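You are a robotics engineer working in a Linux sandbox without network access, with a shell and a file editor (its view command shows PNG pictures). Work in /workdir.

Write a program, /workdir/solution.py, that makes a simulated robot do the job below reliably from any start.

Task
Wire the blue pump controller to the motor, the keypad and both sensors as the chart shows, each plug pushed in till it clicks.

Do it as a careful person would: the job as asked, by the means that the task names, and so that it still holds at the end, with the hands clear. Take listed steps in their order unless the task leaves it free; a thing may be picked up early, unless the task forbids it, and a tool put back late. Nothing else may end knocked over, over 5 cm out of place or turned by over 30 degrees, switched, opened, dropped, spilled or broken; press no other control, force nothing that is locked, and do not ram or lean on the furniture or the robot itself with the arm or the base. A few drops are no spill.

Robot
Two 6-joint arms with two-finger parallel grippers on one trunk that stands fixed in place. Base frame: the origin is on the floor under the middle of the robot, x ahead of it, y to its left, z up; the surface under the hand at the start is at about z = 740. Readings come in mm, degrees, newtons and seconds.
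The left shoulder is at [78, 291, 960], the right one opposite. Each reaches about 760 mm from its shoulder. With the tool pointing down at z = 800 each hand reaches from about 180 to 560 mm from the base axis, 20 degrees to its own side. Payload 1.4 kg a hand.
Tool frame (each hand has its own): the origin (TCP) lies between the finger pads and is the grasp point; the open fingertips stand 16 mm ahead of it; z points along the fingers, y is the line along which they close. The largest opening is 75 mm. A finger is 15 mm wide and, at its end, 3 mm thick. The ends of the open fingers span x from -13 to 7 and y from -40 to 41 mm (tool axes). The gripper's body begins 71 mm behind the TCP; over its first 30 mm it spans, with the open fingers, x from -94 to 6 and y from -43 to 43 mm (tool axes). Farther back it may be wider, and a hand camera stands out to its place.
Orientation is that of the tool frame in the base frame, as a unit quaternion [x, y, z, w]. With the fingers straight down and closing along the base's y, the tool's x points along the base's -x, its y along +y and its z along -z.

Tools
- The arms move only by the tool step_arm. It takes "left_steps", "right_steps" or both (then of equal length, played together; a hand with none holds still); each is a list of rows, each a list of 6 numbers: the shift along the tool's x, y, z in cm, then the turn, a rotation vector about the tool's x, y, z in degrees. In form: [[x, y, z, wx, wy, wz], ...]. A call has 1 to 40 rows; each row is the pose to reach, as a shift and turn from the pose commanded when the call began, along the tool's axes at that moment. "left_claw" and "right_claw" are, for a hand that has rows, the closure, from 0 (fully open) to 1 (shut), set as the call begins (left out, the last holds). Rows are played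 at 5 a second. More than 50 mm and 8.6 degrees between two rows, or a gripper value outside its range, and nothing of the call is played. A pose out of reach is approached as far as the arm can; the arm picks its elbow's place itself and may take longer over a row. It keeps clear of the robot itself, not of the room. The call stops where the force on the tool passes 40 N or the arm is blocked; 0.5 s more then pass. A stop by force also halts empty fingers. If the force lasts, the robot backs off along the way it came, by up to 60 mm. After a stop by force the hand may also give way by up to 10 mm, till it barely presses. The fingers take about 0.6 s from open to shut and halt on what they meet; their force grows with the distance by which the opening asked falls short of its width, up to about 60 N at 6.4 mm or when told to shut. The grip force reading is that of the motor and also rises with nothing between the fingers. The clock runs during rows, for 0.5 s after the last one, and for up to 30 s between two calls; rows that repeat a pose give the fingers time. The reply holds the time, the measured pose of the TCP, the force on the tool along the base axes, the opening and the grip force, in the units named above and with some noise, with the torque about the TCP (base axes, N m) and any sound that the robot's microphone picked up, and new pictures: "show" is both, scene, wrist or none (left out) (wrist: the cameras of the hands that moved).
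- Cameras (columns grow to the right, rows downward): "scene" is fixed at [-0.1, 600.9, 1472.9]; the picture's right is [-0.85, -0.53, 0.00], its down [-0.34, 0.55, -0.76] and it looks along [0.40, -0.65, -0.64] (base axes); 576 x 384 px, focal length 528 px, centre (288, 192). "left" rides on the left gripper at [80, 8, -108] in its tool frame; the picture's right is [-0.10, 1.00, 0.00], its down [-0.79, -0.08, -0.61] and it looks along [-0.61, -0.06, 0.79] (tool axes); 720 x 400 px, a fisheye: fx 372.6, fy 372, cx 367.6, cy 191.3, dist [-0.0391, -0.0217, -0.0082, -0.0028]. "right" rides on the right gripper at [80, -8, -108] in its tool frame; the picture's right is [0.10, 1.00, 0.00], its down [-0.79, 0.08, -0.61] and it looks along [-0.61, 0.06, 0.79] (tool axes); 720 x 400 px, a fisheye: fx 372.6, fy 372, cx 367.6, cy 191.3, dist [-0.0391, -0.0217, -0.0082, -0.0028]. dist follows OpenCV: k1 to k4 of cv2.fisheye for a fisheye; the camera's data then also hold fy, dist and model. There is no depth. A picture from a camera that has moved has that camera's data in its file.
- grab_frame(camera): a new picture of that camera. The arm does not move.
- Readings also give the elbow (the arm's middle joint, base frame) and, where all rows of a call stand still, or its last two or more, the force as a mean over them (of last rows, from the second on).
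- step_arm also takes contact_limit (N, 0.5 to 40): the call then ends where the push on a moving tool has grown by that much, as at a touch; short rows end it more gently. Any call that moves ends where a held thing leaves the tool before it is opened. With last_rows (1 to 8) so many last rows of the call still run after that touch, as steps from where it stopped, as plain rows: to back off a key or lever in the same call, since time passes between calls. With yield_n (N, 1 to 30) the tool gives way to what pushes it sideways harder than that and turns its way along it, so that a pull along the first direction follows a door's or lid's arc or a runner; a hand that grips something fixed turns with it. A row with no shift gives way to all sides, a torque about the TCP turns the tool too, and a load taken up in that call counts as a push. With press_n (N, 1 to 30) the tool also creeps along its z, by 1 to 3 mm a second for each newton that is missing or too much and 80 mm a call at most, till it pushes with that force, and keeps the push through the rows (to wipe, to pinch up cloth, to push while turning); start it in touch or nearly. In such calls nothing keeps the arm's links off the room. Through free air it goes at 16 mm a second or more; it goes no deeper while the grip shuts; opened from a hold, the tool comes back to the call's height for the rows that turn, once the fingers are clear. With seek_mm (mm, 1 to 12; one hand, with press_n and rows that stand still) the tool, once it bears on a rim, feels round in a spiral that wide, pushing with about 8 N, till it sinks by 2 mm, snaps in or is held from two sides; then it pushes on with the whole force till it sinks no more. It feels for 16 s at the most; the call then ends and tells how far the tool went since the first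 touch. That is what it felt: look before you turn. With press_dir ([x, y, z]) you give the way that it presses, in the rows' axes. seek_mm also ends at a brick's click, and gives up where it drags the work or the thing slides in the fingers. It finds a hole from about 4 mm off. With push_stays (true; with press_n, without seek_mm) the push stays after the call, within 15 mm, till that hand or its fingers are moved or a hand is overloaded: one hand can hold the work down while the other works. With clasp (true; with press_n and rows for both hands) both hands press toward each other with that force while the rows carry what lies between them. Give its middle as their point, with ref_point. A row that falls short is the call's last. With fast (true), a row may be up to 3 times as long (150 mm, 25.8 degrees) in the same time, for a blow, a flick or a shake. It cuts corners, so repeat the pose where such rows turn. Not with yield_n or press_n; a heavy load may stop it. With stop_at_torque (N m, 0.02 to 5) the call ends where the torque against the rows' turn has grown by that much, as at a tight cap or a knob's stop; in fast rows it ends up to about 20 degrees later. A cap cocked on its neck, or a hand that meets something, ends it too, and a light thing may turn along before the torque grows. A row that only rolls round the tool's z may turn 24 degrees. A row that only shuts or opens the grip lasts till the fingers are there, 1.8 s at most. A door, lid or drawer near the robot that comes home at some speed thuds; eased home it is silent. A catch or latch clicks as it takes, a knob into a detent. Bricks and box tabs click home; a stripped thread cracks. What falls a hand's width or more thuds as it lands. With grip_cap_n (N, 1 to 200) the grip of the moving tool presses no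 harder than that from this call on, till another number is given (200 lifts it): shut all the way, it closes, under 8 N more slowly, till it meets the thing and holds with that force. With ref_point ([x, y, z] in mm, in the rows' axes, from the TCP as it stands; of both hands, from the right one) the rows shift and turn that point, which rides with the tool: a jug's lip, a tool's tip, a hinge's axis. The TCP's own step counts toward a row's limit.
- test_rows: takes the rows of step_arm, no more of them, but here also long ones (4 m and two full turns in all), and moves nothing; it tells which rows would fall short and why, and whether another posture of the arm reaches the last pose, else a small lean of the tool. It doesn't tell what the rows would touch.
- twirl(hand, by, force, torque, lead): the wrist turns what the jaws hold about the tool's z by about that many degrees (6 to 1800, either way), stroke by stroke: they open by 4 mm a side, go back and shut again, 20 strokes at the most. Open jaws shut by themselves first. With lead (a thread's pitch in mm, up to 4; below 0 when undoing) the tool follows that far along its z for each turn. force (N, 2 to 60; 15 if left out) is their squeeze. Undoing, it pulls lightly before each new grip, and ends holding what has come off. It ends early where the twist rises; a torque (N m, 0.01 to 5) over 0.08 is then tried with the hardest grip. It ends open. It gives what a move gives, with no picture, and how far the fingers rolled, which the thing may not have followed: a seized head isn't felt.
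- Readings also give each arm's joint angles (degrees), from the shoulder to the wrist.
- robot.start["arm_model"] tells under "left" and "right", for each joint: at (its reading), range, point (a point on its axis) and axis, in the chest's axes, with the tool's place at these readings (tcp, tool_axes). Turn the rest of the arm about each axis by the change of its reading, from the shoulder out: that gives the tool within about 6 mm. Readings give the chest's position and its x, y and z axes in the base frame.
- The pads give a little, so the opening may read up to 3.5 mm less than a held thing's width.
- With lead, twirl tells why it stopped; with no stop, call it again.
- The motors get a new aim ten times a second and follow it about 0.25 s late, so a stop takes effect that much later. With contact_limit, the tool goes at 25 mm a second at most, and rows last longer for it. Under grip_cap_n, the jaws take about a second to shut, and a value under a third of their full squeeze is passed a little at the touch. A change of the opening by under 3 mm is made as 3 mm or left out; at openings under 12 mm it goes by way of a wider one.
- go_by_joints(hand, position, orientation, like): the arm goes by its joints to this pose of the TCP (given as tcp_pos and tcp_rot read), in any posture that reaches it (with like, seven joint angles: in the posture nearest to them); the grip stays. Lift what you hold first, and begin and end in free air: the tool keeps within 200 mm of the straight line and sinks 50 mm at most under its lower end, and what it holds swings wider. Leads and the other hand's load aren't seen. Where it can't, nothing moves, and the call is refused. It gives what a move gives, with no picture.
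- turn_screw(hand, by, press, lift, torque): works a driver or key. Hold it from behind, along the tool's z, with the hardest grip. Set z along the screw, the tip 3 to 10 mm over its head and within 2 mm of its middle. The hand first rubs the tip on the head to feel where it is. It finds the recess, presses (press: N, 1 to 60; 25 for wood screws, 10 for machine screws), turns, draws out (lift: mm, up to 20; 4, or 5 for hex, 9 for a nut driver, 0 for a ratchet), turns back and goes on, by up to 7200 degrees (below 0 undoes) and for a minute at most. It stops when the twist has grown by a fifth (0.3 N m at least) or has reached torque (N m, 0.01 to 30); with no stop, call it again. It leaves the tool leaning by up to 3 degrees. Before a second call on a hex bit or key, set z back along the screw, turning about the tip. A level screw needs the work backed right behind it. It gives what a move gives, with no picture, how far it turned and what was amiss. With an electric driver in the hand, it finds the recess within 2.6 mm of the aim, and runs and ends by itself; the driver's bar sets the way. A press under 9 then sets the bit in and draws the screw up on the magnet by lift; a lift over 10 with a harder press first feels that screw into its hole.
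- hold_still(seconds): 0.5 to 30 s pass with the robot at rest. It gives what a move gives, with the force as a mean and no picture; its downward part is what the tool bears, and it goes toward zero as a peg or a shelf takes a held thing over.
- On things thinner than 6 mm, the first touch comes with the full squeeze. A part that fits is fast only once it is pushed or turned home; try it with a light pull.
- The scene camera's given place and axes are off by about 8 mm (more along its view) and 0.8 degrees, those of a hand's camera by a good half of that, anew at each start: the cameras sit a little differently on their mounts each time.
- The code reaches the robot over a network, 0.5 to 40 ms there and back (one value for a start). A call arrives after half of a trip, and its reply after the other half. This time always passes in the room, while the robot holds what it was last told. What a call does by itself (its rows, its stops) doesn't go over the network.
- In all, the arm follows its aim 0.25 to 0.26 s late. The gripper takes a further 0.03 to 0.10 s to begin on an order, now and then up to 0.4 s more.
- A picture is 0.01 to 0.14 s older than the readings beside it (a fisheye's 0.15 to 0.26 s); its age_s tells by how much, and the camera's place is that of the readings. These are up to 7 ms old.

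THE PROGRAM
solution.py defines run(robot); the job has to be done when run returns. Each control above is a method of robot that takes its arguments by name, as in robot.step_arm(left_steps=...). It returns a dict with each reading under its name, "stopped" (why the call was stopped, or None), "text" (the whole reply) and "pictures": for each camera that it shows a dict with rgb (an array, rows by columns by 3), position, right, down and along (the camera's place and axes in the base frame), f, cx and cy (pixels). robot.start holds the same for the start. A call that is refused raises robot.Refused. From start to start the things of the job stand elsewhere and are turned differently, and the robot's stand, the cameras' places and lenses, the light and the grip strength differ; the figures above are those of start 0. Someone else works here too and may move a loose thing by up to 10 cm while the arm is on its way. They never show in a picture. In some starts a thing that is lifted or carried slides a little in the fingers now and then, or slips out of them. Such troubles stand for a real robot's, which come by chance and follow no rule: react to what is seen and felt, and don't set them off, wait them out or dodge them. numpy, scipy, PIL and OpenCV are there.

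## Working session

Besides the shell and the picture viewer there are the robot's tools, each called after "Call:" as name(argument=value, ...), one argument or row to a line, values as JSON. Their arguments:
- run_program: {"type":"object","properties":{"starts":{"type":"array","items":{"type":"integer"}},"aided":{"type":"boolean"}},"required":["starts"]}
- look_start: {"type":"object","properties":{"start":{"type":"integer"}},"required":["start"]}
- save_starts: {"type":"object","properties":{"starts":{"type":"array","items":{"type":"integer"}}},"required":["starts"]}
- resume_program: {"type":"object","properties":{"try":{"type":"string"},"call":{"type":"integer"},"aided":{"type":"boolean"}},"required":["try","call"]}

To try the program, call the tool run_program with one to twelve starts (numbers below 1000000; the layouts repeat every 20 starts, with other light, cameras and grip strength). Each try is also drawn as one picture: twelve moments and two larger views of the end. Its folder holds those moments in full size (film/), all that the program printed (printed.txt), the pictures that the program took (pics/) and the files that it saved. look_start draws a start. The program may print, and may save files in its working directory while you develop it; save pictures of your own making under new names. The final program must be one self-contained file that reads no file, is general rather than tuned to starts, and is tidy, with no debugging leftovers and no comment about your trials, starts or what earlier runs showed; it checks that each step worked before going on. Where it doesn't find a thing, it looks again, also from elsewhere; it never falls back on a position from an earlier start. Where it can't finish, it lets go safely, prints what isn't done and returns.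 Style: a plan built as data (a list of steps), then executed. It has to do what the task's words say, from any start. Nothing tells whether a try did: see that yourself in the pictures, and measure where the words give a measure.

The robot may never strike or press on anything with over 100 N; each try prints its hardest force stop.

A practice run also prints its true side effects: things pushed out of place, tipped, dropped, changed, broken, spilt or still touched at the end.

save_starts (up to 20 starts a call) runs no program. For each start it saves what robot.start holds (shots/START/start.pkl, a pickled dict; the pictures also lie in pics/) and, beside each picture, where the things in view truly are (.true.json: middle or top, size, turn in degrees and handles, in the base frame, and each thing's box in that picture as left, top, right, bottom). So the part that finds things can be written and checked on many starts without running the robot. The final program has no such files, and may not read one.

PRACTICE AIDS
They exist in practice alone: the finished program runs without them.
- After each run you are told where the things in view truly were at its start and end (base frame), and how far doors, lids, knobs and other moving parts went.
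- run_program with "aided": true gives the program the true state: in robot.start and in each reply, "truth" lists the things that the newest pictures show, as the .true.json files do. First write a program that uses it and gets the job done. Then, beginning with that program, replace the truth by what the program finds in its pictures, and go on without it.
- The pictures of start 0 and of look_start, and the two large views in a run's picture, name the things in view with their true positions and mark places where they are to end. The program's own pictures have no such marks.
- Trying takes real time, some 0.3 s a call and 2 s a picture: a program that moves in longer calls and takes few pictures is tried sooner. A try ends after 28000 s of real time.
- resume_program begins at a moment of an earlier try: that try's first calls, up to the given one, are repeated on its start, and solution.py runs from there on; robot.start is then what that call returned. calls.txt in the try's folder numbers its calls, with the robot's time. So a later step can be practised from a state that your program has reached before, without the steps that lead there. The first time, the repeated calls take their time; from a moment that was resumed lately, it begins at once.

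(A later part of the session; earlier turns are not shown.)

Call:
run_program(
  starts=[60,62,64,65,66,67],
  aided=true,
)

```text
start 60: the program ran to its end; ended at 1249 s after 483 calls; force stops 0; side effects: none; picture: runs/037_start60/film.png
truly, at the start (base frame, mm): red lead middle [351.0, 233.0, 742.0]; red plug middle [323.0, 103.0, 748.0], turned 177.0 degrees; red plug middle [367.0, 101.0, 748.0], turned 177.0 degrees; yellow lead middle [426.0, 293.0, 743.0]; yellow plug middle [422.0, 184.0, 747.0], turned -170.0 degrees; yellow plug middle [465.0, 192.0, 747.0], turned -170.0 degrees; blue lead middle [426.0, -41.0, 743.0]; blue plug middle [421.0, 66.0, 747.0], turned -9.0 degrees; blue plug middle [465.0, 59.0, 747.0], turned -10.0 degrees; white lead middle [455.0, -206.0, 743.0]; white plug middle [421.0, -78.0, 747.0], turned 6.0 degrees; white plug middle [465.0, -74.0, 747.0], turned 5.0 degrees
truly, at the end (base frame, mm): red lead middle [419.0, 217.0, 762.0]; red plug middle [525.0, 74.0, 784.0], turned -91.0 degrees; red plug middle [525.0, 360.0, 785.0], turned -89.0 degrees; yellow lead middle [424.0, 182.0, 763.0]; yellow plug middle [525.0, 122.0, 784.0], turned -90.0 degrees; yellow plug middle [526.0, 240.0, 785.0], turned -90.0 degrees; blue lead middle [424.0, -81.0, 763.0]; blue plug middle [524.0, -22.0, 785.0], turned -90.0 degrees; blue plug middle [524.0, -140.0, 785.0], turned -90.0 degrees; white lead middle [425.0, -115.0, 765.0]; white plug middle [524.0, 26.0, 785.0], turned -90.0 degrees; white plug middle [523.0, -260.0, 784.0], turned -91.0 degrees
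[63] Couldn't plug the red lead into the motor: test slide
[79] Couldn't plug the red lead into the motor: the red plug isn't seen between the fingers
[127] Couldn't plug the blue lead into the pressure sensor: test slide
[143] Couldn't plug the blue lead into the pressure sensor: test slide
[201] Couldn't plug the blue lead into the controller: the blue plug hasn't got to its socket
[244] Couldn't plug the yellow lead into the keypad: the yellow plug hasn't got to its socket
[259] Couldn't plug the yellow lead into the keypad: test slide
[343] Couldn't plug the red lead into the controller: the red plug hasn't stayed in the controller
[390] Couldn't plug the white lead into the controller: the white plug isn't where it was seen
[396] Couldn't plug the white lead into the controller: the white plug isn't where it was seen
[423] Couldn't plug the white lead into the controller: the white plug isn't seen between the fingers
[446] Couldn't plug the white lead into the controller: test slide
[483] All four leads are plugged in.

start 62: the program ran to its end; ended at 1358 s after 536 calls; force stops 0; side effects: none; picture: runs/037_start62/film.png
truly, at the start (base frame, mm): red lead middle [392.0, 304.0, 742.0]; red plug middle [333.0, 185.0, 748.0], turned 163.0 degrees; red plug middle [375.0, 172.0, 748.0], turned 163.0 degrees; yellow lead middle [463.0, 238.0, 743.0]; yellow plug middle [428.0, 135.0, 747.0], turned 172.0 degrees; yellow plug middle [471.0, 129.0, 747.0], turned 172.0 degrees; blue lead middle [457.0, -73.0, 743.0]; blue plug middle [439.0, 32.0, 747.0], turned -2.0 degrees; blue plug middle [483.0, 31.0, 747.0], turned -2.0 degrees; white lead middle [360.0, -35.0, 742.0]; white plug middle [311.0, 87.0, 747.0], turned 12.0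 degrees; white plug middle [354.0, 97.0, 747.0], turned 12.0 degrees
truly, at the end (base frame, mm): red lead middle [420.0, 266.0, 763.0]; red plug middle [525.0, 124.0, 785.0], turned -90.0 degrees; red plug middle [525.0, 410.0, 785.0], turned -90.0 degrees; yellow lead middle [424.0, 231.0, 763.0]; yellow plug middle [525.0, 172.0, 785.0], turned -90.0 degrees; yellow plug middle [525.0, 290.0, 785.0], turned -90.0 degrees; blue lead middle [424.0, -32.0, 763.0]; blue plug middle [524.0, 28.0, 785.0], turned -90.0 degrees; blue plug middle [524.0, -90.0, 785.0], turned -90.0 degrees; white lead middle [419.0, -67.0, 762.0]; white plug middle [524.0, 76.0, 785.0], turned -90.0 degrees; white plug middle [523.0, -210.0, 784.0], turned -90.0 degrees
[53] Couldn't plug the red lead into the motor: test slide
[69] Couldn't plug the red lead into the motor: the red plug isn't seen between the fingers
[128] Couldn't plug the blue lead into the pressure sensor: test slide
[141] Couldn't plug the blue lead into the pressure sensor: test slide
[197] Couldn't plug the blue lead into the controller: the blue plug hasn't got to its socket
[252] Couldn't plug the yellow lead into the keypad: the yellow plug hasn't got to its socket
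[265] Couldn't plug the yellow lead into the keypad: test slide
[326] Couldn't plug the yellow lead into the controller: the yellow plug hasn't stayed in the controller
[369] Couldn't plug the red lead into the controller: the red plug hasn't stayed in the controller
[459] Couldn't plug the white lead into the controller: the white plug isn't seen between the fingers
[485] Couldn't plug the white lead into the controller: test slide
[536] All four leads are plugged in.

start 64: the program ran to its end; ended at 1137 s after 440 calls; force stops 0; side effects: none; picture: runs/037_start64/film.png
truly, at the start (base frame, mm): red lead middle [329.0, 218.0, 744.0]; red plug middle [257.0, 105.0, 748.0], turned 156.0 degrees; red plug middle [297.0, 89.0, 749.0], turned 159.0 degrees; yellow lead middle [348.0, 112.0, 743.0]; yellow plug middle [338.0, 4.0, 747.0], turned -173.0 degrees; yellow plug middle [381.0, 9.0, 747.0], turned -174.0 degrees; blue lead middle [447.0, -262.0, 743.0]; blue plug middle [388.0, -172.0, 747.0], turned 22.0 degrees; blue plug middle [428.0, -156.0, 747.0], turned 22.0 degrees; white lead middle [342.0, -218.0, 742.0]; white plug middle [276.0, -104.0, 747.0], turned 21.0 degrees; white plug middle [317.0, -89.0, 747.0], turned 21.0 degrees
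truly, at the end (base frame, mm): red lead middle [369.0, 117.0, 762.0]; red plug middle [475.0, -26.0, 784.0], turned -90.0 degrees; red plug middle [475.0, 260.0, 785.0], turned -90.0 degrees; yellow lead middle [374.0, 82.0, 763.0]; yellow plug middle [475.0, 22.0, 785.0], turned -90.0 degrees; yellow plug middle [476.0, 140.0, 785.0], turned -90.0 degrees; blue lead middle [374.0, -181.0, 762.0]; blue plug middle [474.0, -122.0, 785.0], turned -90.0 degrees; blue plug middle [474.0, -240.0, 785.0], turned -90.0 degrees; white lead middle [369.0, -217.0, 761.0]; white plug middle [473.0, -74.0, 784.0], turned -90.0 degrees; white plug middle [473.0, -360.0, 784.0], turned -90.0 degrees
[55] Couldn't plug the red lead into the motor: test slide
[71] Couldn't plug the red lead into the motor: the red plug isn't seen between the fingers
[82] Couldn't plug the red lead into the motor: the fingers shut to 0.0 mm on the red plug
[116] Couldn't plug the blue lead into the pressure sensor: test slide
[129] Couldn't plug the blue lead into the pressure sensor: test slide
[184] Couldn't plug the blue lead into the controller: the blue plug hasn't got to its socket
[227] Couldn't plug the yellow lead into the keypad: the yellow plug hasn't got to its socket
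[241] Couldn't plug the yellow lead into the keypad: test slide
[371] Couldn't plug the white lead into the controller: the white plug isn't seen between the fingers
[393] Couldn't plug the white lead into the controller: test slide
[440] All four leads are plugged in.

start 65: the program ran to its end; ended at 1062 s after 417 calls; force stops 0; side effects: none; picture: runs/037_start65/film.png
truly, at the start (base frame, mm): red lead middle [331.0, 247.0, 743.0]; red plug middle [310.0, 112.0, 748.0], turned 179.0 degrees; red plug middle [351.0, 119.0, 748.0], turned 179.0 degrees; yellow lead middle [395.0, 198.0, 744.0]; yellow plug middle [423.0, 94.0, 747.0], turned -155.0 degrees; yellow plug middle [463.0, 111.0, 747.0], turned -153.0 degrees; blue lead middle [413.0, -183.0, 743.0]; blue plug middle [409.0, -76.0, 747.0], turned -10.0 degrees; blue plug middle [452.0, -83.0, 747.0], turned -10.0 degrees; white lead middle [309.0, -129.0, 742.0]; white plug middle [311.0, 3.0, 747.0], turned -11.0 degrees; white plug middle [355.0, -6.0, 747.0], turned -11.0 degrees
truly, at the end (base frame, mm): red lead middle [423.0, 161.0, 761.0]; red plug middle [525.0, 24.0, 784.0], turned -89.0 degrees; red plug middle [525.0, 310.0, 785.0], turned -89.0 degrees; yellow lead middle [429.0, 153.0, 764.0]; yellow plug middle [525.0, 72.0, 784.0], turned -90.0 degrees; yellow plug middle [525.0, 190.0, 785.0], turned -90.0 degrees; blue lead middle [424.0, -134.0, 763.0]; blue plug middle [524.0, -72.0, 785.0], turned -90.0 degrees; blue plug middle [524.0, -190.0, 785.0], turned -90.0 degrees; white lead middle [420.0, -168.0, 762.0]; white plug middle [524.0, -24.0, 785.0], turned -90.0 degrees; white plug middle [523.0, -310.0, 784.0], turned -90.0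 degrees
[52] Couldn't plug the red lead into the motor: test slide
[68] Couldn't plug the red lead into the motor: the red plug isn't seen between the fingers
[113] Couldn't plug the blue lead into the pressure sensor: test slide
[126] Couldn't plug the blue lead into the pressure sensor: test slide
[181] Couldn't plug the blue lead into the controller: the blue plug hasn't got to its socket
[224] Couldn't plug the yellow lead into the keypad: the yellow plug hasn't got to its socket
[239] Couldn't plug the yellow lead into the keypad: test slide
[345] Couldn't plug the white lead into the controller: the white plug isn't seen between the fingers
[367] Couldn't plug the white lead into the controller: test slide
[417] All four leads are plugged in.

start 66: the program ran to its end; ended at 1388 s after 515 calls; force stops 0; side effects: none; picture: runs/037_start66/film.png
truly, at the start (base frame, mm): red lead middle [354.0, 340.0, 742.0]; red plug middle [278.0, 230.0, 748.0], turned 155.0 degrees; red plug middle [317.0, 212.0, 748.0], turned 155.0 degrees; yellow lead middle [421.0, 139.0, 743.0]; yellow plug middle [356.0, 52.0, 747.0], turned 154.0 degrees; yellow plug middle [395.0, 33.0, 747.0], turned 154.0 degrees; blue lead middle [455.0, -208.0, 743.0]; blue plug middle [399.0, -124.0, 747.0], turned 33.0 degrees; blue plug middle [436.0, -100.0, 747.0], turned 33.0 degrees; white lead middle [275.0, -242.0, 742.0]; white plug middle [259.0, -111.0, 747.0], turned -2.0 degrees; white plug middle [303.0, -113.0, 747.0], turned -3.0 degrees
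truly, at the end (base frame, mm): red lead middle [369.0, 218.0, 761.0]; red plug middle [474.0, 74.0, 784.0], turned -91.0 degrees; red plug middle [475.0, 360.0, 785.0], turned -90.0 degrees; yellow lead middle [387.0, 180.0, 767.0]; yellow plug middle [475.0, 122.0, 785.0], turned 90.0 degrees; yellow plug middle [475.0, 240.0, 785.0], turned 90.0 degrees; blue lead middle [375.0, -73.0, 763.0]; blue plug middle [474.0, -22.0, 785.0], turned -90.0 degrees; blue plug middle [474.0, -140.0, 785.0], turned -90.0 degrees; white lead middle [268.0, -243.0, 725.0]; white plug middle [181.0, -226.0, 551.0], turned 7.0 degrees; white plug middle [474.0, -260.0, 785.0], turned -90.0 degrees
[34] Couldn't plug the white lead into the flow sensor: the white plug hasn't stayed in the flow sensor
[80] Couldn't plug the red lead into the motor: test slide
[96] Couldn't plug the red lead into the motor: the red plug isn't seen between the fingers
[159] Couldn't plug the blue lead into the pressure sensor: test slide
[172] Couldn't plug the blue lead into the pressure sensor: test slide
[227] Couldn't plug the blue lead into the controller: the blue plug hasn't got to its socket
[272] Couldn't plug the yellow lead into the keypad: the yellow plug hasn't got to its socket
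[282] Couldn't plug the yellow lead into the keypad: no hand has room at the yellow plug
[288] Couldn't plug the yellow lead into the keypad: no hand has room at the yellow plug
[294] Couldn't plug the yellow lead into the keypad: no hand has room at the yellow plug
[300] Couldn't plug the yellow lead into the keypad: no hand has room at the yellow plug
[379] Couldn't plug the white lead into the controller: no loose white plug was found
[386] Couldn't plug the white lead into the controller: no loose white plug was found
[393] Couldn't plug the white lead into the controller: no loose white plug was found
[400] Couldn't plug the white lead into the controller: no loose white plug was found
[407] Couldn't plug the white lead into the controller: no loose white plug was found
[415] Couldn't see that the white plug is home in the controller: no loose white plug was found
[422] Couldn't see that the white plug is home in the controller: no loose white plug was found
[429] Couldn't see that the white plug is home in the controller: no loose white plug was found
[436] Couldn't see that the white plug is home in the controller: no loose white plug was found
[443] Couldn't see that the white plug is home in the controller: no loose white plug was found
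[467] Couldn't see that the yellow plug is home in the keypad: test slide
[515] Not done: plug the white lead into the controller

start 67: the program ran to its end; ended at 1827 s after 613 calls; force stops 0; side effects: none; picture: runs/037_start67/film.png
truly, at the start (base frame, mm): red lead middle [316.0, 14.0, 742.0]; red plug middle [381.0, -102.0, 748.0], turned -142.0 degrees; red plug middle [415.0, -75.0, 748.0], turned -142.0 degrees; yellow lead middle [347.0, 188.0, 743.0]; yellow plug middle [360.0, 80.0, 747.0], turned -162.0 degrees; yellow plug middle [402.0, 94.0, 747.0], turned -162.0 degrees; blue lead middle [431.0, -362.0, 743.0]; blue plug middle [404.0, -258.0, 747.0], turned 3.0 degrees; blue plug middle [448.0, -256.0, 747.0], turned 3.0 degrees; white lead middle [347.0, -301.0, 742.0]; white plug middle [369.0, -177.0, 747.0], turned -8.0 degrees; white plug middle [413.0, -183.0, 747.0], turned -8.0 degrees
truly, at the end (base frame, mm): red lead middle [383.0, 127.0, 766.0]; red plug middle [475.0, 260.0, 785.0], turned -89.0 degrees; red plug middle [432.0, 3.0, 754.0], turned 8.0 degrees; yellow lead middle [375.0, 89.0, 761.0]; yellow plug middle [475.0, 22.0, 785.0], turned -91.0 degrees; yellow plug middle [476.0, 140.0, 785.0], turned -90.0 degrees; blue lead middle [386.0, -180.0, 763.0]; blue plug middle [474.0, -240.0, 785.0], turned -90.0 degrees; blue plug middle [474.0, -122.0, 785.0], turned -90.0 degrees; white lead middle [328.0, -298.0, 752.0]; white plug middle [378.0, -148.0, 747.0], turned -18.0 degrees; white plug middle [474.0, -360.0, 785.0], turned -90.0 degrees
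d short: stopped in row 9 (right hand): the arm was blocked (hand on something outside); the commanded pose is now the measured one
[269] Couldn't plug the blue lead into the pressure sensor: test slide
[290] Couldn't plug the blue lead into the controller: the blue plug hasn't got to its socket
[336] Couldn't plug the yellow lead into the keypad: the yellow plug hasn't got to its socket
[352] Couldn't plug the yellow lead into the keypad: test slide
[456] Couldn't plug the red lead into the controller: the red plug hasn't stayed in the controller
[481] Couldn't plug the red lead into the controller: the fingers shut to 21.8 mm on the red plug
[486] Couldn't plug the red lead into the controller: no hand has room at the red plug
[490] Couldn't plug the red lead into the controller: no hand has room at the red plug
[494] Couldn't plug the red lead into the controller: no hand has room at the red plug
[509] Couldn't plug the white lead into the controller: the white plug isn't seen between the fingers
[514] Couldn't plug the white lead into the controller: the white plug isn't where it was seen
[518] Couldn't plug the white lead into the controller: the white plug isn't where it was seen
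[522] Couldn't plug the white lead into the controller: the white plug isn't where it was seen
[526] Couldn't plug the white lead into the controller: the white plug isn't where it was seen
[531] Couldn't see that the white plug is home in the controller: the white plug isn't where it was seen
[535] Couldn't see that the white plug is home in the controller: the white plug isn't where it was seen
[539] Couldn't see that the white plug is home in the controller: the white plug isn't where it was seen
[543] Couldn't see that the white plug is home in the controller: the white plug isn't where it was seen
[547] Couldn't see that the white plug is home in the controller: the white plug isn't where it was seen
[595] Couldn't see that the red plug is home in the controller: no hand has room at the red plug
[599] Couldn't see that the red plug is home in the controller: no hand has room at the red plug
[603] Couldn't see that the red plug is home in the controller: no hand has room at the red plug
[607] Couldn't see that the red plug is home in the controller: no hand has room at the red plug
[611] Couldn't see that the red plug is home in the controller: no hand has room at the red plug
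[613] Not done: plug the red lead into the controller; plug the white lead into the controller
```

```bash
cd /workdir; ls; cat build.sh; wc -l src/*; ls runs | tail -20
```

```text
build.sh
dev.py
lib0.py
mont.py
old
pics
pv.py
rp.py
runs
shots
solution.py
src
start0
t1.py
t10.py
t11.py
t12.py
t13.py
t14.py
t15.py
t16.py
t17.py
t18.py
t19.py
t2.py
t20.py
t21.py
t22.py
t23.py
t24.py
t25.py
t26.py
t27.py
t28.py
t29.py
t3.py
t30.py
t31.py
t32.py
t33.py
t34.py
t35.py
t36.py
t37.py
t38.py
t39.py
t4.py
t40.py
t41.py
t42.py
t43.py
t44.py
t45.py
t46.py
t5.py
t6.py
t7.py
t8.py
t9.py
tmp
vis0.py
#!/bin/bash
# build.sh [final | run ncalls [nsteps]]
cd /workdir
if [ "$1" = final ]; then cat src/[a-y]_*.py | grep -v '  # dev$' > solution.py
else cat src/[a-z]_*.py > solution.py
 if [ -n "$1" ]; then sed -i "s|^_REPLAY = None|_REPLAY = ('/workdir/runs/$1', $2, ${3:-99})|" solution.py; fi
fi
python3 -c "import ast;ast.parse(open('solution.py').read())"
  214 src/a_geom.py
  296 src/b_things.py
  210 src/c_arm.py
  165 src/d_survey.py
  139 src/e_room.py
  584 src/f_job.py
   55 src/g_plan.py
  164 src/z_dev.py
 1827 total
034_start63
035_start12
036_start40
036_start42
036_start44
036_start49
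036_start52
036_start54
036_start56
036_start57
036_start59
036_start61
036_start70
036_start72
037_start60
037_start62
037_start64
037_start65
037_start66
037_start67
```

```bash
cd /workdir; ./build.sh; cat src/a_geom.py src/b_things.py
```

```text
"""Wires the pump controller to the motor, the keypad and both sensors.

The hand cameras find the sockets and, on the way, calibrate the arms against them. Each plug is
found on the mat, taken from behind with a leaning hand, measured in the grip, lined up with its
socket and pushed in till it clicks.

Lengths are in mm, angles in degrees, forces in N. Poses are 4 x 4 matrices.
"""
from collections import Counter
from dataclasses import dataclass, replace
from functools import cached_property
from itertools import chain, islice, product

import cv2
import numpy as np
from scipy.ndimage import gaussian_filter1d
from scipy.spatial.transform import Rotation


# ---------------------------------------------------------------- geometry

def pose(position=(0, 0, 0), rotation=None):
    T = np.eye(4)
    T[:3, 3] = position
    if rotation is not None:
        T[:3, :3] = rotation
    return T


def inverse(T):
    return pose(-T[:3, :3].T @ T[:3, 3], T[:3, :3].T)


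def apply(T, points):
    return np.asarray(points, float) @ T[:3, :3].T + T[:3, 3]


def turn(x=0.0, y=0.0, z=0.0):
    return pose(rotation=cv2.Rodrigues(np.radians([x, y, z]))[0])


def shift(x=0.0, y=0.0, z=0.0):
    return pose((x, y, z))


def from_vector(v):
    """The pose for a shift and a rotation vector."""
    return shift(*v[:3]) @ turn(*v[3:])


def to_vector(T):
    return np.r_[T[:3, 3], Rotation.from_matrix(T[:3, :3]).as_rotvec(degrees=True)]


def heading(T):
    """The direction of a pose's x axis, seen from above."""
    return float(np.degrees(np.arctan2(T[1, 0], T[0, 0])))


def level(T):
    """The upright pose with the same place and heading."""
    return shift(*T[:3, 3]) @ turn(z=heading(T))


def wrap(angle):
    return (angle + 180) % 360 - 180


def unit(v):
    return v / (np.linalg.norm(v, axis=-1, keepdims=True) + 1e-12)


def solve(residuals, x, mean, information, scale):
    """One robust Gauss-Newton step under a Gaussian prior. Gives the state and its information."""
    r = residuals(x)
    J = np.array([(residuals(x + 1e-3 * e) - r) / 1e-3 for e in np.eye(len(x))]).T
    w = 1 / (1 + (r / scale) ** 2)
    H = information + J.T @ (J * w[:, None])
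    return x - np.linalg.solve(H, J.T @ (w * r) + information @ (x - mean)), H


# ---------------------------------------------------------------- pictures

@dataclass
class Outline:
    """Points on a thing's visible lines, in its own frame. Where width is 0 the line is an edge
    whose colour mix rises toward `across`; else it is a bar of that width, bright in the mix."""
    points: np.ndarray
    along: np.ndarray
    across: np.ndarray
    mix: np.ndarray
    width: np.ndarray

    @staticmethod
    def of(lines):
        """From lines given as (start, end, across, mix, width, number of points)."""
        rows = []
        for a, b, across, mix, width, count in lines:
            way = np.subtract(b, a, dtype=float)
            points = a + np.outer((np.arange(count) + 0.5) / count, way)
            rows.append(np.hstack([points, np.tile([*unit(way), *across, *mix, width], (count, 1))]))
        rows = np.vstack(rows)
        return Outline(rows[:, :3], rows[:, 3:6], rows[:, 6:9], rows[:, 9:12], rows[:, 12])

    def part(self, chosen):
        return Outline(*(column[chosen] for column in vars(self).values()))


@dataclass
class Match:
    """Where an outline's points were found in a picture."""
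    points: np.ndarray
    pixels: np.ndarray
    normals: np.ndarray
    share: float

    def errors(self, picture, T):
        return ((picture.project(apply(T, self.points)) - self.pixels) * self.normals).sum(1)


class Picture:
    """A picture of a hand's fisheye camera. Poses passed in are in the camera's frame."""

    def __init__(self, data):
        self.rgb = np.asarray(data["rgb"], np.float32)
        self.focal = np.array([data["f"], data["fy"]])
        self.centre = np.array([data["cx"], data["cy"]])
        self.dist = np.asarray(data["dist"])
        axes = np.array([data["right"], data["down"], data["along"]]).T
        self.read_pose = pose(data["position"], Rotation.from_matrix(axes).as_matrix())

    @cached_property
    def masks(self):
        return colour_masks(self.rgb)

    @cached_property
    def smooth(self):
        return cv2.GaussianBlur(self.rgb, (0, 0), 1.0)

    def radius(self, angle):
        k, a = self.dist, angle * angle
        return angle * (1 + a * (k[0] + a * (k[1] + a * (k[2] + a * k[3]))))

    def project(self, points):
        r = np.hypot(points[..., 0], points[..., 1]) + 1e-9
        angle = np.minimum(np.arctan2(r, points[..., 2]), 1.3)
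        return points[..., :2] * (self.radius(angle) / r)[..., None] * self.focal + self.centre

    def contains(self, pixels, margin=4):
        size = np.array(self.rgb.shape[1::-1])
        return (((pixels > margin) & (pixels < size - margin)).all(-1)
                & (np.linalg.norm(pixels - self.centre, axis=-1) < 345))

    def sample(self, pixels, image=None, method=cv2.INTER_LINEAR):
        flat = np.ascontiguousarray(pixels, np.float32).reshape(len(pixels), -1, 2)
        image = self.rgb if image is None else image
        values = cv2.remap(image, flat, None, method, borderMode=cv2.BORDER_REPLICATE)
        return values.reshape(pixels.shape[:-1] + image.shape[2:])

    def draw(self, outline, T):
        """An outline's pixels, its normals there and the half widths of its bars."""
        points, R = apply(T, outline.points), T[:3, :3]
        pixels = self.project(points)
        tangent = self.project(points + 0.1 * outline.along @ R.T) - pixels
        normals = unit(tangent[:, ::-1] * [-1, 1])
        scale = ((self.project(points + 0.1 * outline.across @ R.T) - pixels) * normals).sum(1) * 10
        return pixels, normals * np.sign(scale)[:, None], outline.width * abs(scale) / 2

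    def search(self, outline, T, span):
        """The shift in pixels, up to span, at which the outline fits best."""
        pixels, normals, half = self.draw(outline, T)
        steps = np.arange(-span, span + 1.0)
        shifts = np.stack(np.meshgrid(steps, steps), -1).reshape(-1, 2)

        def value(offset):
            at = (pixels + normals * offset[:, None])[:, None] + shifts
            return (self.sample(at, self.smooth) * outline.mix[:, None]).sum(-1)

        above, below = value(half + 2), value(-half - 2)
        response = np.where(half[:, None] > 0, value(half * 0) - np.maximum(above, below), above - below)
        score = np.tanh(response[self.contains(pixels)] / 40).sum(0)
        return shifts[np.argmax(score - 0.02 * np.linalg.norm(shifts, axis=1))]

    def match(self, outline, T, reach, offset=(0, 0), colour=None):
        """Finds the outline's lines within reach pixels of where the pose puts them.
        With a colour, edges count for little where that colour goes on outside them."""
        pixels, normals, half = self.draw(outline, T)
        pixels = pixels + offset
        step, pad = 0.25, np.ceil(min(half.max(), 12) + 4)
        line = np.arange(-reach - pad, reach + pad + 0.01, step)
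        profile = self.sample(pixels[:, None] + normals[:, None] * line[:, None], method=cv2.INTER_CUBIC)
        slope = gaussian_filter1d((profile * outline.mix[:, None]).sum(-1), 3.2, order=1) / step
        places = np.arange(-reach, reach + 0.01, step)
        rows = np.arange(len(pixels))

        def slope_at(at):
            index = np.stack(np.broadcast_arrays((at - line[0]) / step, rows[:, None]), -1)
            return self.sample(index, slope.astype(np.float32))

        flank = np.where(half > 0, np.maximum(half, 1.2), 0)[:, None]
        rise, fall = slope_at(places - flank), -slope_at(places + flank)
        score = np.where(flank > 0, np.sqrt(rise.clip(0) * fall.clip(0)), rise)
        peaks = np.zeros_like(score)
        peaks[:, 1:-1] = score[:, 1:-1] * (score[:, 1:-1] >= np.maximum(score[:, :-2], score[:, 2:]))
        if colour:
            outside = pixels[:, None] + normals[:, None] * (places - 2.5)[:, None]
            peaks *= 1 - 0.85 * self.sample(outside, self.masks[colour])
        best = peaks.argmax(1)
        found = (peaks.max(1) > 5) & self.contains(pixels) & ((half == 0) | (half > 0.8))
        best = best.clip(1, len(places) - 2)
        a, b, c = (score[rows, best + i] for i in (-1, 0, 1))
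        at = places[best] + step * 0.5 * (a - c) / np.minimum(a - 2 * b + c, -1e-6)
        return Match(outline.points[found], (pixels + normals * at[:, None])[found], normals[found],
                     float((found & (abs(at) < 1)).mean()))


# ---------------------------------------------------------------- the equipment

TABLE = 740.0
SOCKET_HEIGHT = 45.0
PLUG_LENGTH = 32.0              # of a plug's body, without nose and sleeve
SLEEVE_LENGTH = 10.0
CORNER = 2.0                    # radius of a plug's edges


@dataclass(frozen=True)
class Lead:
    width: float
    height: float
    nose: float
    keyed: bool
    plug_mix: tuple
    frame_mix: tuple


LEADS = {
    "red": Lead(22, 16, 12, True, (1, -0.8, -0.2), (1, -0.5, -0.3)),
    "yellow": Lead(16, 14, 12, True, (1, 0, -1), (0.6, 0.5, -0.6)),
    "blue": Lead(14, 14, 10, False, (-0.3, -0.9, 1.2), (-0.5, -0.2, 1)),
    "white": Lead(14, 14, 10, False, (0.6, -0.2, 0.4), (0.33, 0.33, 0.33)),
}


@dataclass(frozen=True)
class Device:
    sockets: dict               # colour of a socket's frame: its place to the left of the middle
    frame: tuple                # half width and half height of the frames
    foot: float                 # half length of the straight part of the lower front edge
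    bulk: tuple                 # its blocks: where each begins behind the front, its half width and its top


DEVICES = {
    "controller": Device({"yellow": 72, "red": 24, "white": -24, "blue": -72}, (16.5, 13.5), 92, ((0, 98, 33),)),
    "motor": Device({"red": 0}, (16.1, 13.1), 20, ((0, 29, 33), (28, 75, 68))),
    "keypad": Device({"yellow": 0}, (16.4, 13.3), 26, ((0, 32, 42),)),
    "pressure sensor": Device({"blue": 0}, (15.8, 12.8), 18, ((0, 24, 36),)),
    "flow sensor": Device({"white": 0}, (15.8, 12.8), 18, ((0, 24, 36),)),
}
FRAME_BAR = 3.0
CONTROLLER_TOP = 31.6           # above the sockets
FOOT = 43.5                     # how far below the sockets the rounded lower edges are seen
MAT_MIX = (-0.3, 1.1, 0)
FINGER_HULL = ((7, -1.5, 18), (7, 5, 18), (-6, -1.5, 18), (7, 28, -38), (-30, 36, -45), (-45, -1.5, -25), (7, -1.5, -50))
PALM = (6, 0, -45)


def device_outline(name):
    """A device's front; x points into it, and the origin is level with its sockets."""
    device = DEVICES[name]
    (w, h), foot = device.frame, device.foot
    lines = [((0, -foot, -FOOT), (0, foot, -FOOT), (0, 0, -1), MAT_MIX, 0, int(foot / 2.5))]
    if name == "controller":
        lines.append(((0, -foot, CONTROLLER_TOP), (0, foot, CONTROLLER_TOP), (0, 0, 1), (0, 0.5, 0.5), 0, 30))
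    for colour, y in device.sockets.items():
        mix = LEADS[colour].frame_mix
        for s in (-1, 1):
            lines.append(((0, y - w + 2.5, s * h), (0, y + w - 2.5, s * h), (0, 0, 1), mix, FRAME_BAR, 12))
            lines.append(((0, y + s * w, 2.5 - h), (0, y + s * w, h - 2.5), (0, 1, 0), mix, FRAME_BAR, 10))
    return Outline.of(lines)


def finger_outline(opening):
    """The ends of both fingers as the hand's camera sees them, in the tool's frame."""
    lines = []
    for s in (-1, 1):
        for a, b, across, count in (((6.15, 0.7, 16), (6.15, 2.5, 16), (0, 0, 1), 5),
                                    ((6.15, 3.2, 14), (6.15, 7.05, -8), (0, s, 0), 14),
                                    ((5.15, 0, 15.5), (-4, 0, 15.7), (0, -s, 0), 7),
                                    ((-6, 0, 14), (-15, 0, 4), (0, -s, 0), 7)):
            a, b = ((x, s * (opening / 2 + y), z) for x, y, z in (a, b))
            lines.append((a, b, across, MAT_MIX, 0, count))
    return Outline.of(lines)


def plug_corners(colour, inset=0.0):
    lead = LEADS[colour]
    half = np.array([PLUG_LENGTH, lead.width, lead.height]) / 2 - inset
    return np.array([(x, y, z) for x in (-1, 1) for y in (-1, 1) for z in (-1, 1)]) * half


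def plug_hull(colour, T, margin):
    """The corners of a box round a plug at T, with its nose and its sleeve."""
    corners = plug_corners(colour, -margin)
    corners[:, 0] += np.where(corners[:, 0] > 0, LEADS[colour].nose, -SLEEVE_LENGTH)
    return apply(T, corners)


def plug_outline(colour, T):
    """The rim of a plug's body as the camera sees it at the pose T; x points to the nose."""
    eye = inverse(T)[:3, 3]
    corners = plug_corners(colour, CORNER)
    edges = np.array([(i, i + bit) for i in range(8) for bit in (1, 2, 4) if not i & bit])
    a, b = corners[edges.T]
    out = unit(np.cross(a - eye, b - eye))
    out *= np.sign((out * a).sum(1))[:, None]
    on_rim = ((corners - a[:, None]) * out[:, None]).sum(2).max(1) < 1e-6
    counts = np.linalg.norm(np.cross(b - a, unit(a - eye)), axis=1).astype(int).clip(2)
    return Outline.of([(a[i] + CORNER * out[i], b[i] + CORNER * out[i], -out[i], LEADS[colour].plug_mix, 0, counts[i])
                       for i in np.flatnonzero(on_rim)])


def colourfulness(rgb):
    """How much of each lead's colour the pixels hold."""
    r, g, b = np.moveaxis(rgb, -1, 0)
    low, high = rgb.min(-1), rgb.max(-1)
    return {"red": r - np.maximum(g, b), "yellow": np.minimum(r, g) - b,
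            "blue": b - np.maximum(r, 0.8 * g), "white": 1.5 * low - 0.5 * high}


def colour_masks(rgb):
    """The pixels that show each lead's colour, the black of the sleeves and the green mat."""
    rgb = cv2.GaussianBlur(rgb, (0, 0), 0.8)
    r, g, b = np.moveaxis(rgb, -1, 0)
    green = (g > 1.15 * r) & (g > 1.05 * b) & (g > 40)
    mat_r, mat_g, _ = np.median(rgb[green], axis=0) if green.any() else (80, 120, 90)
    low, high = rgb.min(-1), rgb.max(-1)
    pale = 1 - 0.45 * (1 - mat_r / mat_g)
    masks = {"red": (r > 1.5 * g) & (r > 1.45 * b) & (r > 0.4 * mat_g),
             "yellow": (np.minimum(r, g) > 1.4 * b) & (g > 0.66 * r) & (r > 0.9 * g) & (r > 0.7 * mat_g),
             "blue": (b > 1.28 * g) & (b > 1.5 * r) & (b > 0.45 * mat_g),
             "white": (r > pale * g) & (low > 0.76 * high) & (low > 0.7 * mat_g),
             "black": (high < 0.62 * mat_g) & (g < 1.2 * r + 4),
             "mat": (r < pale * g) & (b < 1.05 * g) & (g > 0.4 * mat_g)}
    return {name: mask.astype(np.float32) for name, mask in masks.items()}


def find_frames(picture, camera):
    """The coloured frames of the sockets in a picture, as (colour, place)."""
    ty, tz = np.meshgrid(np.arange(-24.0, 25), np.arange(-19.0, 20))
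    templates = [np.clip(2 - abs(np.maximum(abs(ty) - 16.3, abs(tz - slope * ty) - 13.3)), 0, 1).astype(np.float32)
                 for slope in (-0.1, 0, 0.1)]
    y, z = np.meshgrid(camera[1, 3] - np.arange(-330.0, 330), TABLE + SOCKET_HEIGHT - np.arange(-55.0, 55))
    hits = []
    for x in camera[0, 3] + np.geomspace(130, 400, 26):
        wall = np.stack([np.full_like(y, x), y, z], -1)
        amounts = colourfulness(picture.sample(picture.project(apply(inverse(camera), wall))))
        for template in templates:
            plain = template - template.mean()
            contrasts = np.array([cv2.matchTemplate(amount, plain / (plain ** 2).sum(), cv2.TM_CCORR)
                                  for amount in amounts.values()])
            for (colour, amount), strongest in zip(amounts.items(), contrasts >= contrasts.max(0).clip(20)):
                likeness = cv2.matchTemplate(amount, template, cv2.TM_CCOEFF_NORMED) * strongest
                peaks = (likeness > 0.68) & (likeness == cv2.dilate(likeness, np.ones((15, 15))))
                hits += [(likeness[i, j], colour, wall[i + 19, j + 24]) for i, j in zip(*np.nonzero(peaks))]
    frames = []
    for _, colour, place in sorted(hits, key=lambda hit: -hit[0]):
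        way = unit(place - camera[:3, 3])
        if all(np.linalg.norm(way - unit(other - camera[:3, 3])) > 0.05 for _, other in frames):
            frames.append((colour, place))
    return frames


def fit_plug(picture, colour, parent, guess, spread, span, noise=0.7, roll=0.0):
    """Fits a plug's body to a picture. `parent` is the pose, seen from the camera, of the frame that
    the guess is given in; `spread` tells how far the guess may be off, in its own axes, and `noise`
    how far the rim may be, in pixels. The plug may be rolled about its length from the guess.
    Gives the plug's pose in that frame and the share of its rim that was found there."""
    def placed(x):
        return guess @ from_vector(x) @ turn(x=roll)

    def seen(x):
        return parent @ placed(x)

    x, information = np.zeros(6), np.diag(1 / np.square(spread, dtype=float))
    offset = picture.search(plug_outline(colour, seen(x)), seen(x), span)
    for turn_number, reach in enumerate((5, 4, 3, 2, 2)):
        first = turn_number == 0
        match = picture.match(plug_outline(colour, seen(x)), seen(x), reach, offset * first, colour)
        if len(match.points) < 8:
            return placed(0 * x), 0.0
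        for scale in (100 if first else 4, 2):
            x, _ = solve(lambda v: match.errors(picture, seen(v)) / noise, x, np.zeros(6), information, scale)
    return placed(x), picture.match(plug_outline(colour, seen(x)), seen(x), 2, colour=colour).share


def body_likeness(picture, colour, T):
    """How well a plug's colour fills its rim, and ends there, at the pose T seen from the camera."""
    rim, inward, _ = picture.draw(plug_outline(colour, T), T)
    margin = 1.5 * max(1, picture.focal[0] / np.linalg.norm(T[:3, 3]))
    inside, outside = (picture.sample(rim + inward * margin * s, picture.masks[colour]).mean() for s in (1, -1))
    return float(inside - outside)


def fit_seated(picture, camera, colour, seat):
    """How well a picture shows a plug in a socket, and how far it stands out: that is, where the
    line of sight to it meets the socket's level."""
    view, fits = inverse(camera), [(0.0, 0.0)]
    for out in (0, 5, 10):
        T, share = fit_plug(picture, colour, view, seat @ shift(x=-out), (3, 1, 0.7, 1, 1.5, 1.5), 5)
        eye, middle = apply(inverse(seat), [camera[:3, 3], T[:3, 3]])
        inside, beside, _ = middle - middle[2] * (eye - middle) / (eye[2] - middle[2])
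        if inside < 3 and abs(beside) < 3:
            fits.append((share + body_likeness(picture, colour, view @ T), -inside))
    return max(fits)


def tail_likeness(picture, colour, T):
    """How well a black sleeve and a cord bear out which end of a plug at T is its rear."""
    behind = np.r_[np.linspace(4, 8, 5), np.linspace(3, 11, 5) + SLEEVE_LENGTH] + PLUG_LENGTH / 2
    pixels = picture.project(apply(T, np.outer(behind, (-1, 0, 0))))
    around = pixels[5:, None] + [(-1, 0), (1, 0), (0, -1), (0, 1)]
    return float(picture.sample(pixels[:5], picture.masks["black"]).mean()
                 + picture.sample(around, picture.masks[colour]).max(1).mean()) / 2


@dataclass
class Plug:
    """A plug that lies on the mat."""
    colour: str
    pose: np.ndarray
    score: float

    @property
    def place(self):
        return self.pose[:3, 3]


def roll_of(T):
    return float(np.degrees(np.arctan2(T[2, 1], T[2, 2])))


def lying_pose(colour, place, yaw, roll=0.0):
    lead, T = LEADS[colour], turn(z=yaw) @ turn(x=roll)
    return shift(place[0], place[1], TABLE + abs(T[2, 1:3]) @ (lead.width, lead.height) / 2) @ T


def fit_lying(picture, camera, colour, place, yaw, span, noise):
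    """Fits a plug that lies near a place: flat, or rolled over by a twist in its cord.
    Gives its pose, the share of its rim that was found and how well its colour fills the rim."""
    view, period, fits = inverse(camera), 180 if LEADS[colour].keyed else 90, []
    for roll in range(0, period, 30):
        T, share = fit_plug(picture, colour, view, level(lying_pose(colour, place, yaw, roll)),
                            (6, 6, 1.5, 10 if roll else 2, 3, 10), span, noise, roll)
        body = body_likeness(picture, colour, view @ T)
        fits.append((share + body - 0.2 * bool(roll), T @ turn(x=-period * round(roll_of(T) / period)), share, body))
        if share + body > 1.6:
            break
    return max(fits, key=lambda fit: fit[0])[1:]


def turned_round(T):
    return shift(*T[:3, 3]) @ turn(z=180) @ shift(*-T[:3, 3]) @ T


def plug_seeds(picture, camera, colour, front):
    """Places on the mat, short of x = front, where a picture shows a patch of a plug's colour and size."""
    lead, cell, (eye_x, eye_y, eye_z) = LEADS[colour], 1.5, camera[:3, 3]
    sight = min(2.2 * (eye_z - TABLE) + 80, 420)
    x, y = np.meshgrid(np.arange(min(eye_x - sight, front - 10), front, cell), np.arange(eye_y - sight, eye_y + sight, cell))
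    mat = np.stack([x, y, np.full_like(x, TABLE + lead.height / 2)], -1)
    pixels = picture.project(apply(inverse(camera), mat))
    plan = (picture.sample(pixels, picture.masks[colour]) > 0.5) & picture.contains(pixels) & (np.hypot(x - eye_x, y - eye_y) < sight)
    bodies = cv2.morphologyEx(plan.astype(np.uint8), cv2.MORPH_OPEN, cv2.getStructuringElement(cv2.MORPH_ELLIPSE, (7, 7)))
    count, labels, stats, _ = cv2.connectedComponentsWithStats(bodies)
    seeds = []
    for label in range(1, count):
        area = stats[label, cv2.CC_STAT_AREA] * cell ** 2
        if 220 < area < 5000:
            patch = mat[labels == label]
            middle = patch.mean(0)
            seeds.append(middle)
            if area > 1.7 * PLUG_LENGTH * lead.width:
                axes = np.linalg.svd(patch - middle, full_matrices=False)[2]
                seeds += [patch[(patch - middle) @ axis * s > 0].mean(0) for axis in axes[:2] for s in (-1, 1)]
    return seeds


def find_plugs(picture, camera, colour, front):
    """The plugs of one colour that a picture shows on the mat, the surest first."""
    view, plugs = inverse(camera), []

    def merit(T):
        corners = picture.project(apply(view @ T, plug_corners(colour, 2.5)))
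        return picture.sample(corners, picture.masks[colour]).mean() + tail_likeness(picture, colour, view @ T)

    for seed in plug_seeds(picture, camera, colour, front):
        yaw = max(range(0, 360, 10), key=lambda angle: merit(lying_pose(colour, seed, angle)))
        T, share, body = fit_lying(picture, camera, colour, seed, yaw, 3, 0.7)
        tail, T = max(((tail_likeness(picture, colour, view @ U), U) for U in (T, turned_round(T))), key=lambda pair: pair[0])
        if share > 0.5 and body > 0.55 and tail > 0.3:
            plugs.append(Plug(colour, T, share + body + 0.5 * tail))
    return distinct(plugs)


def distinct(plugs):
    kept = []
    for plug in sorted(plugs, key=lambda p: -p.score):
        if all(np.linalg.norm(plug.place - other.place) > 13 for other in kept):
            kept.append(plug)
    return kept
```

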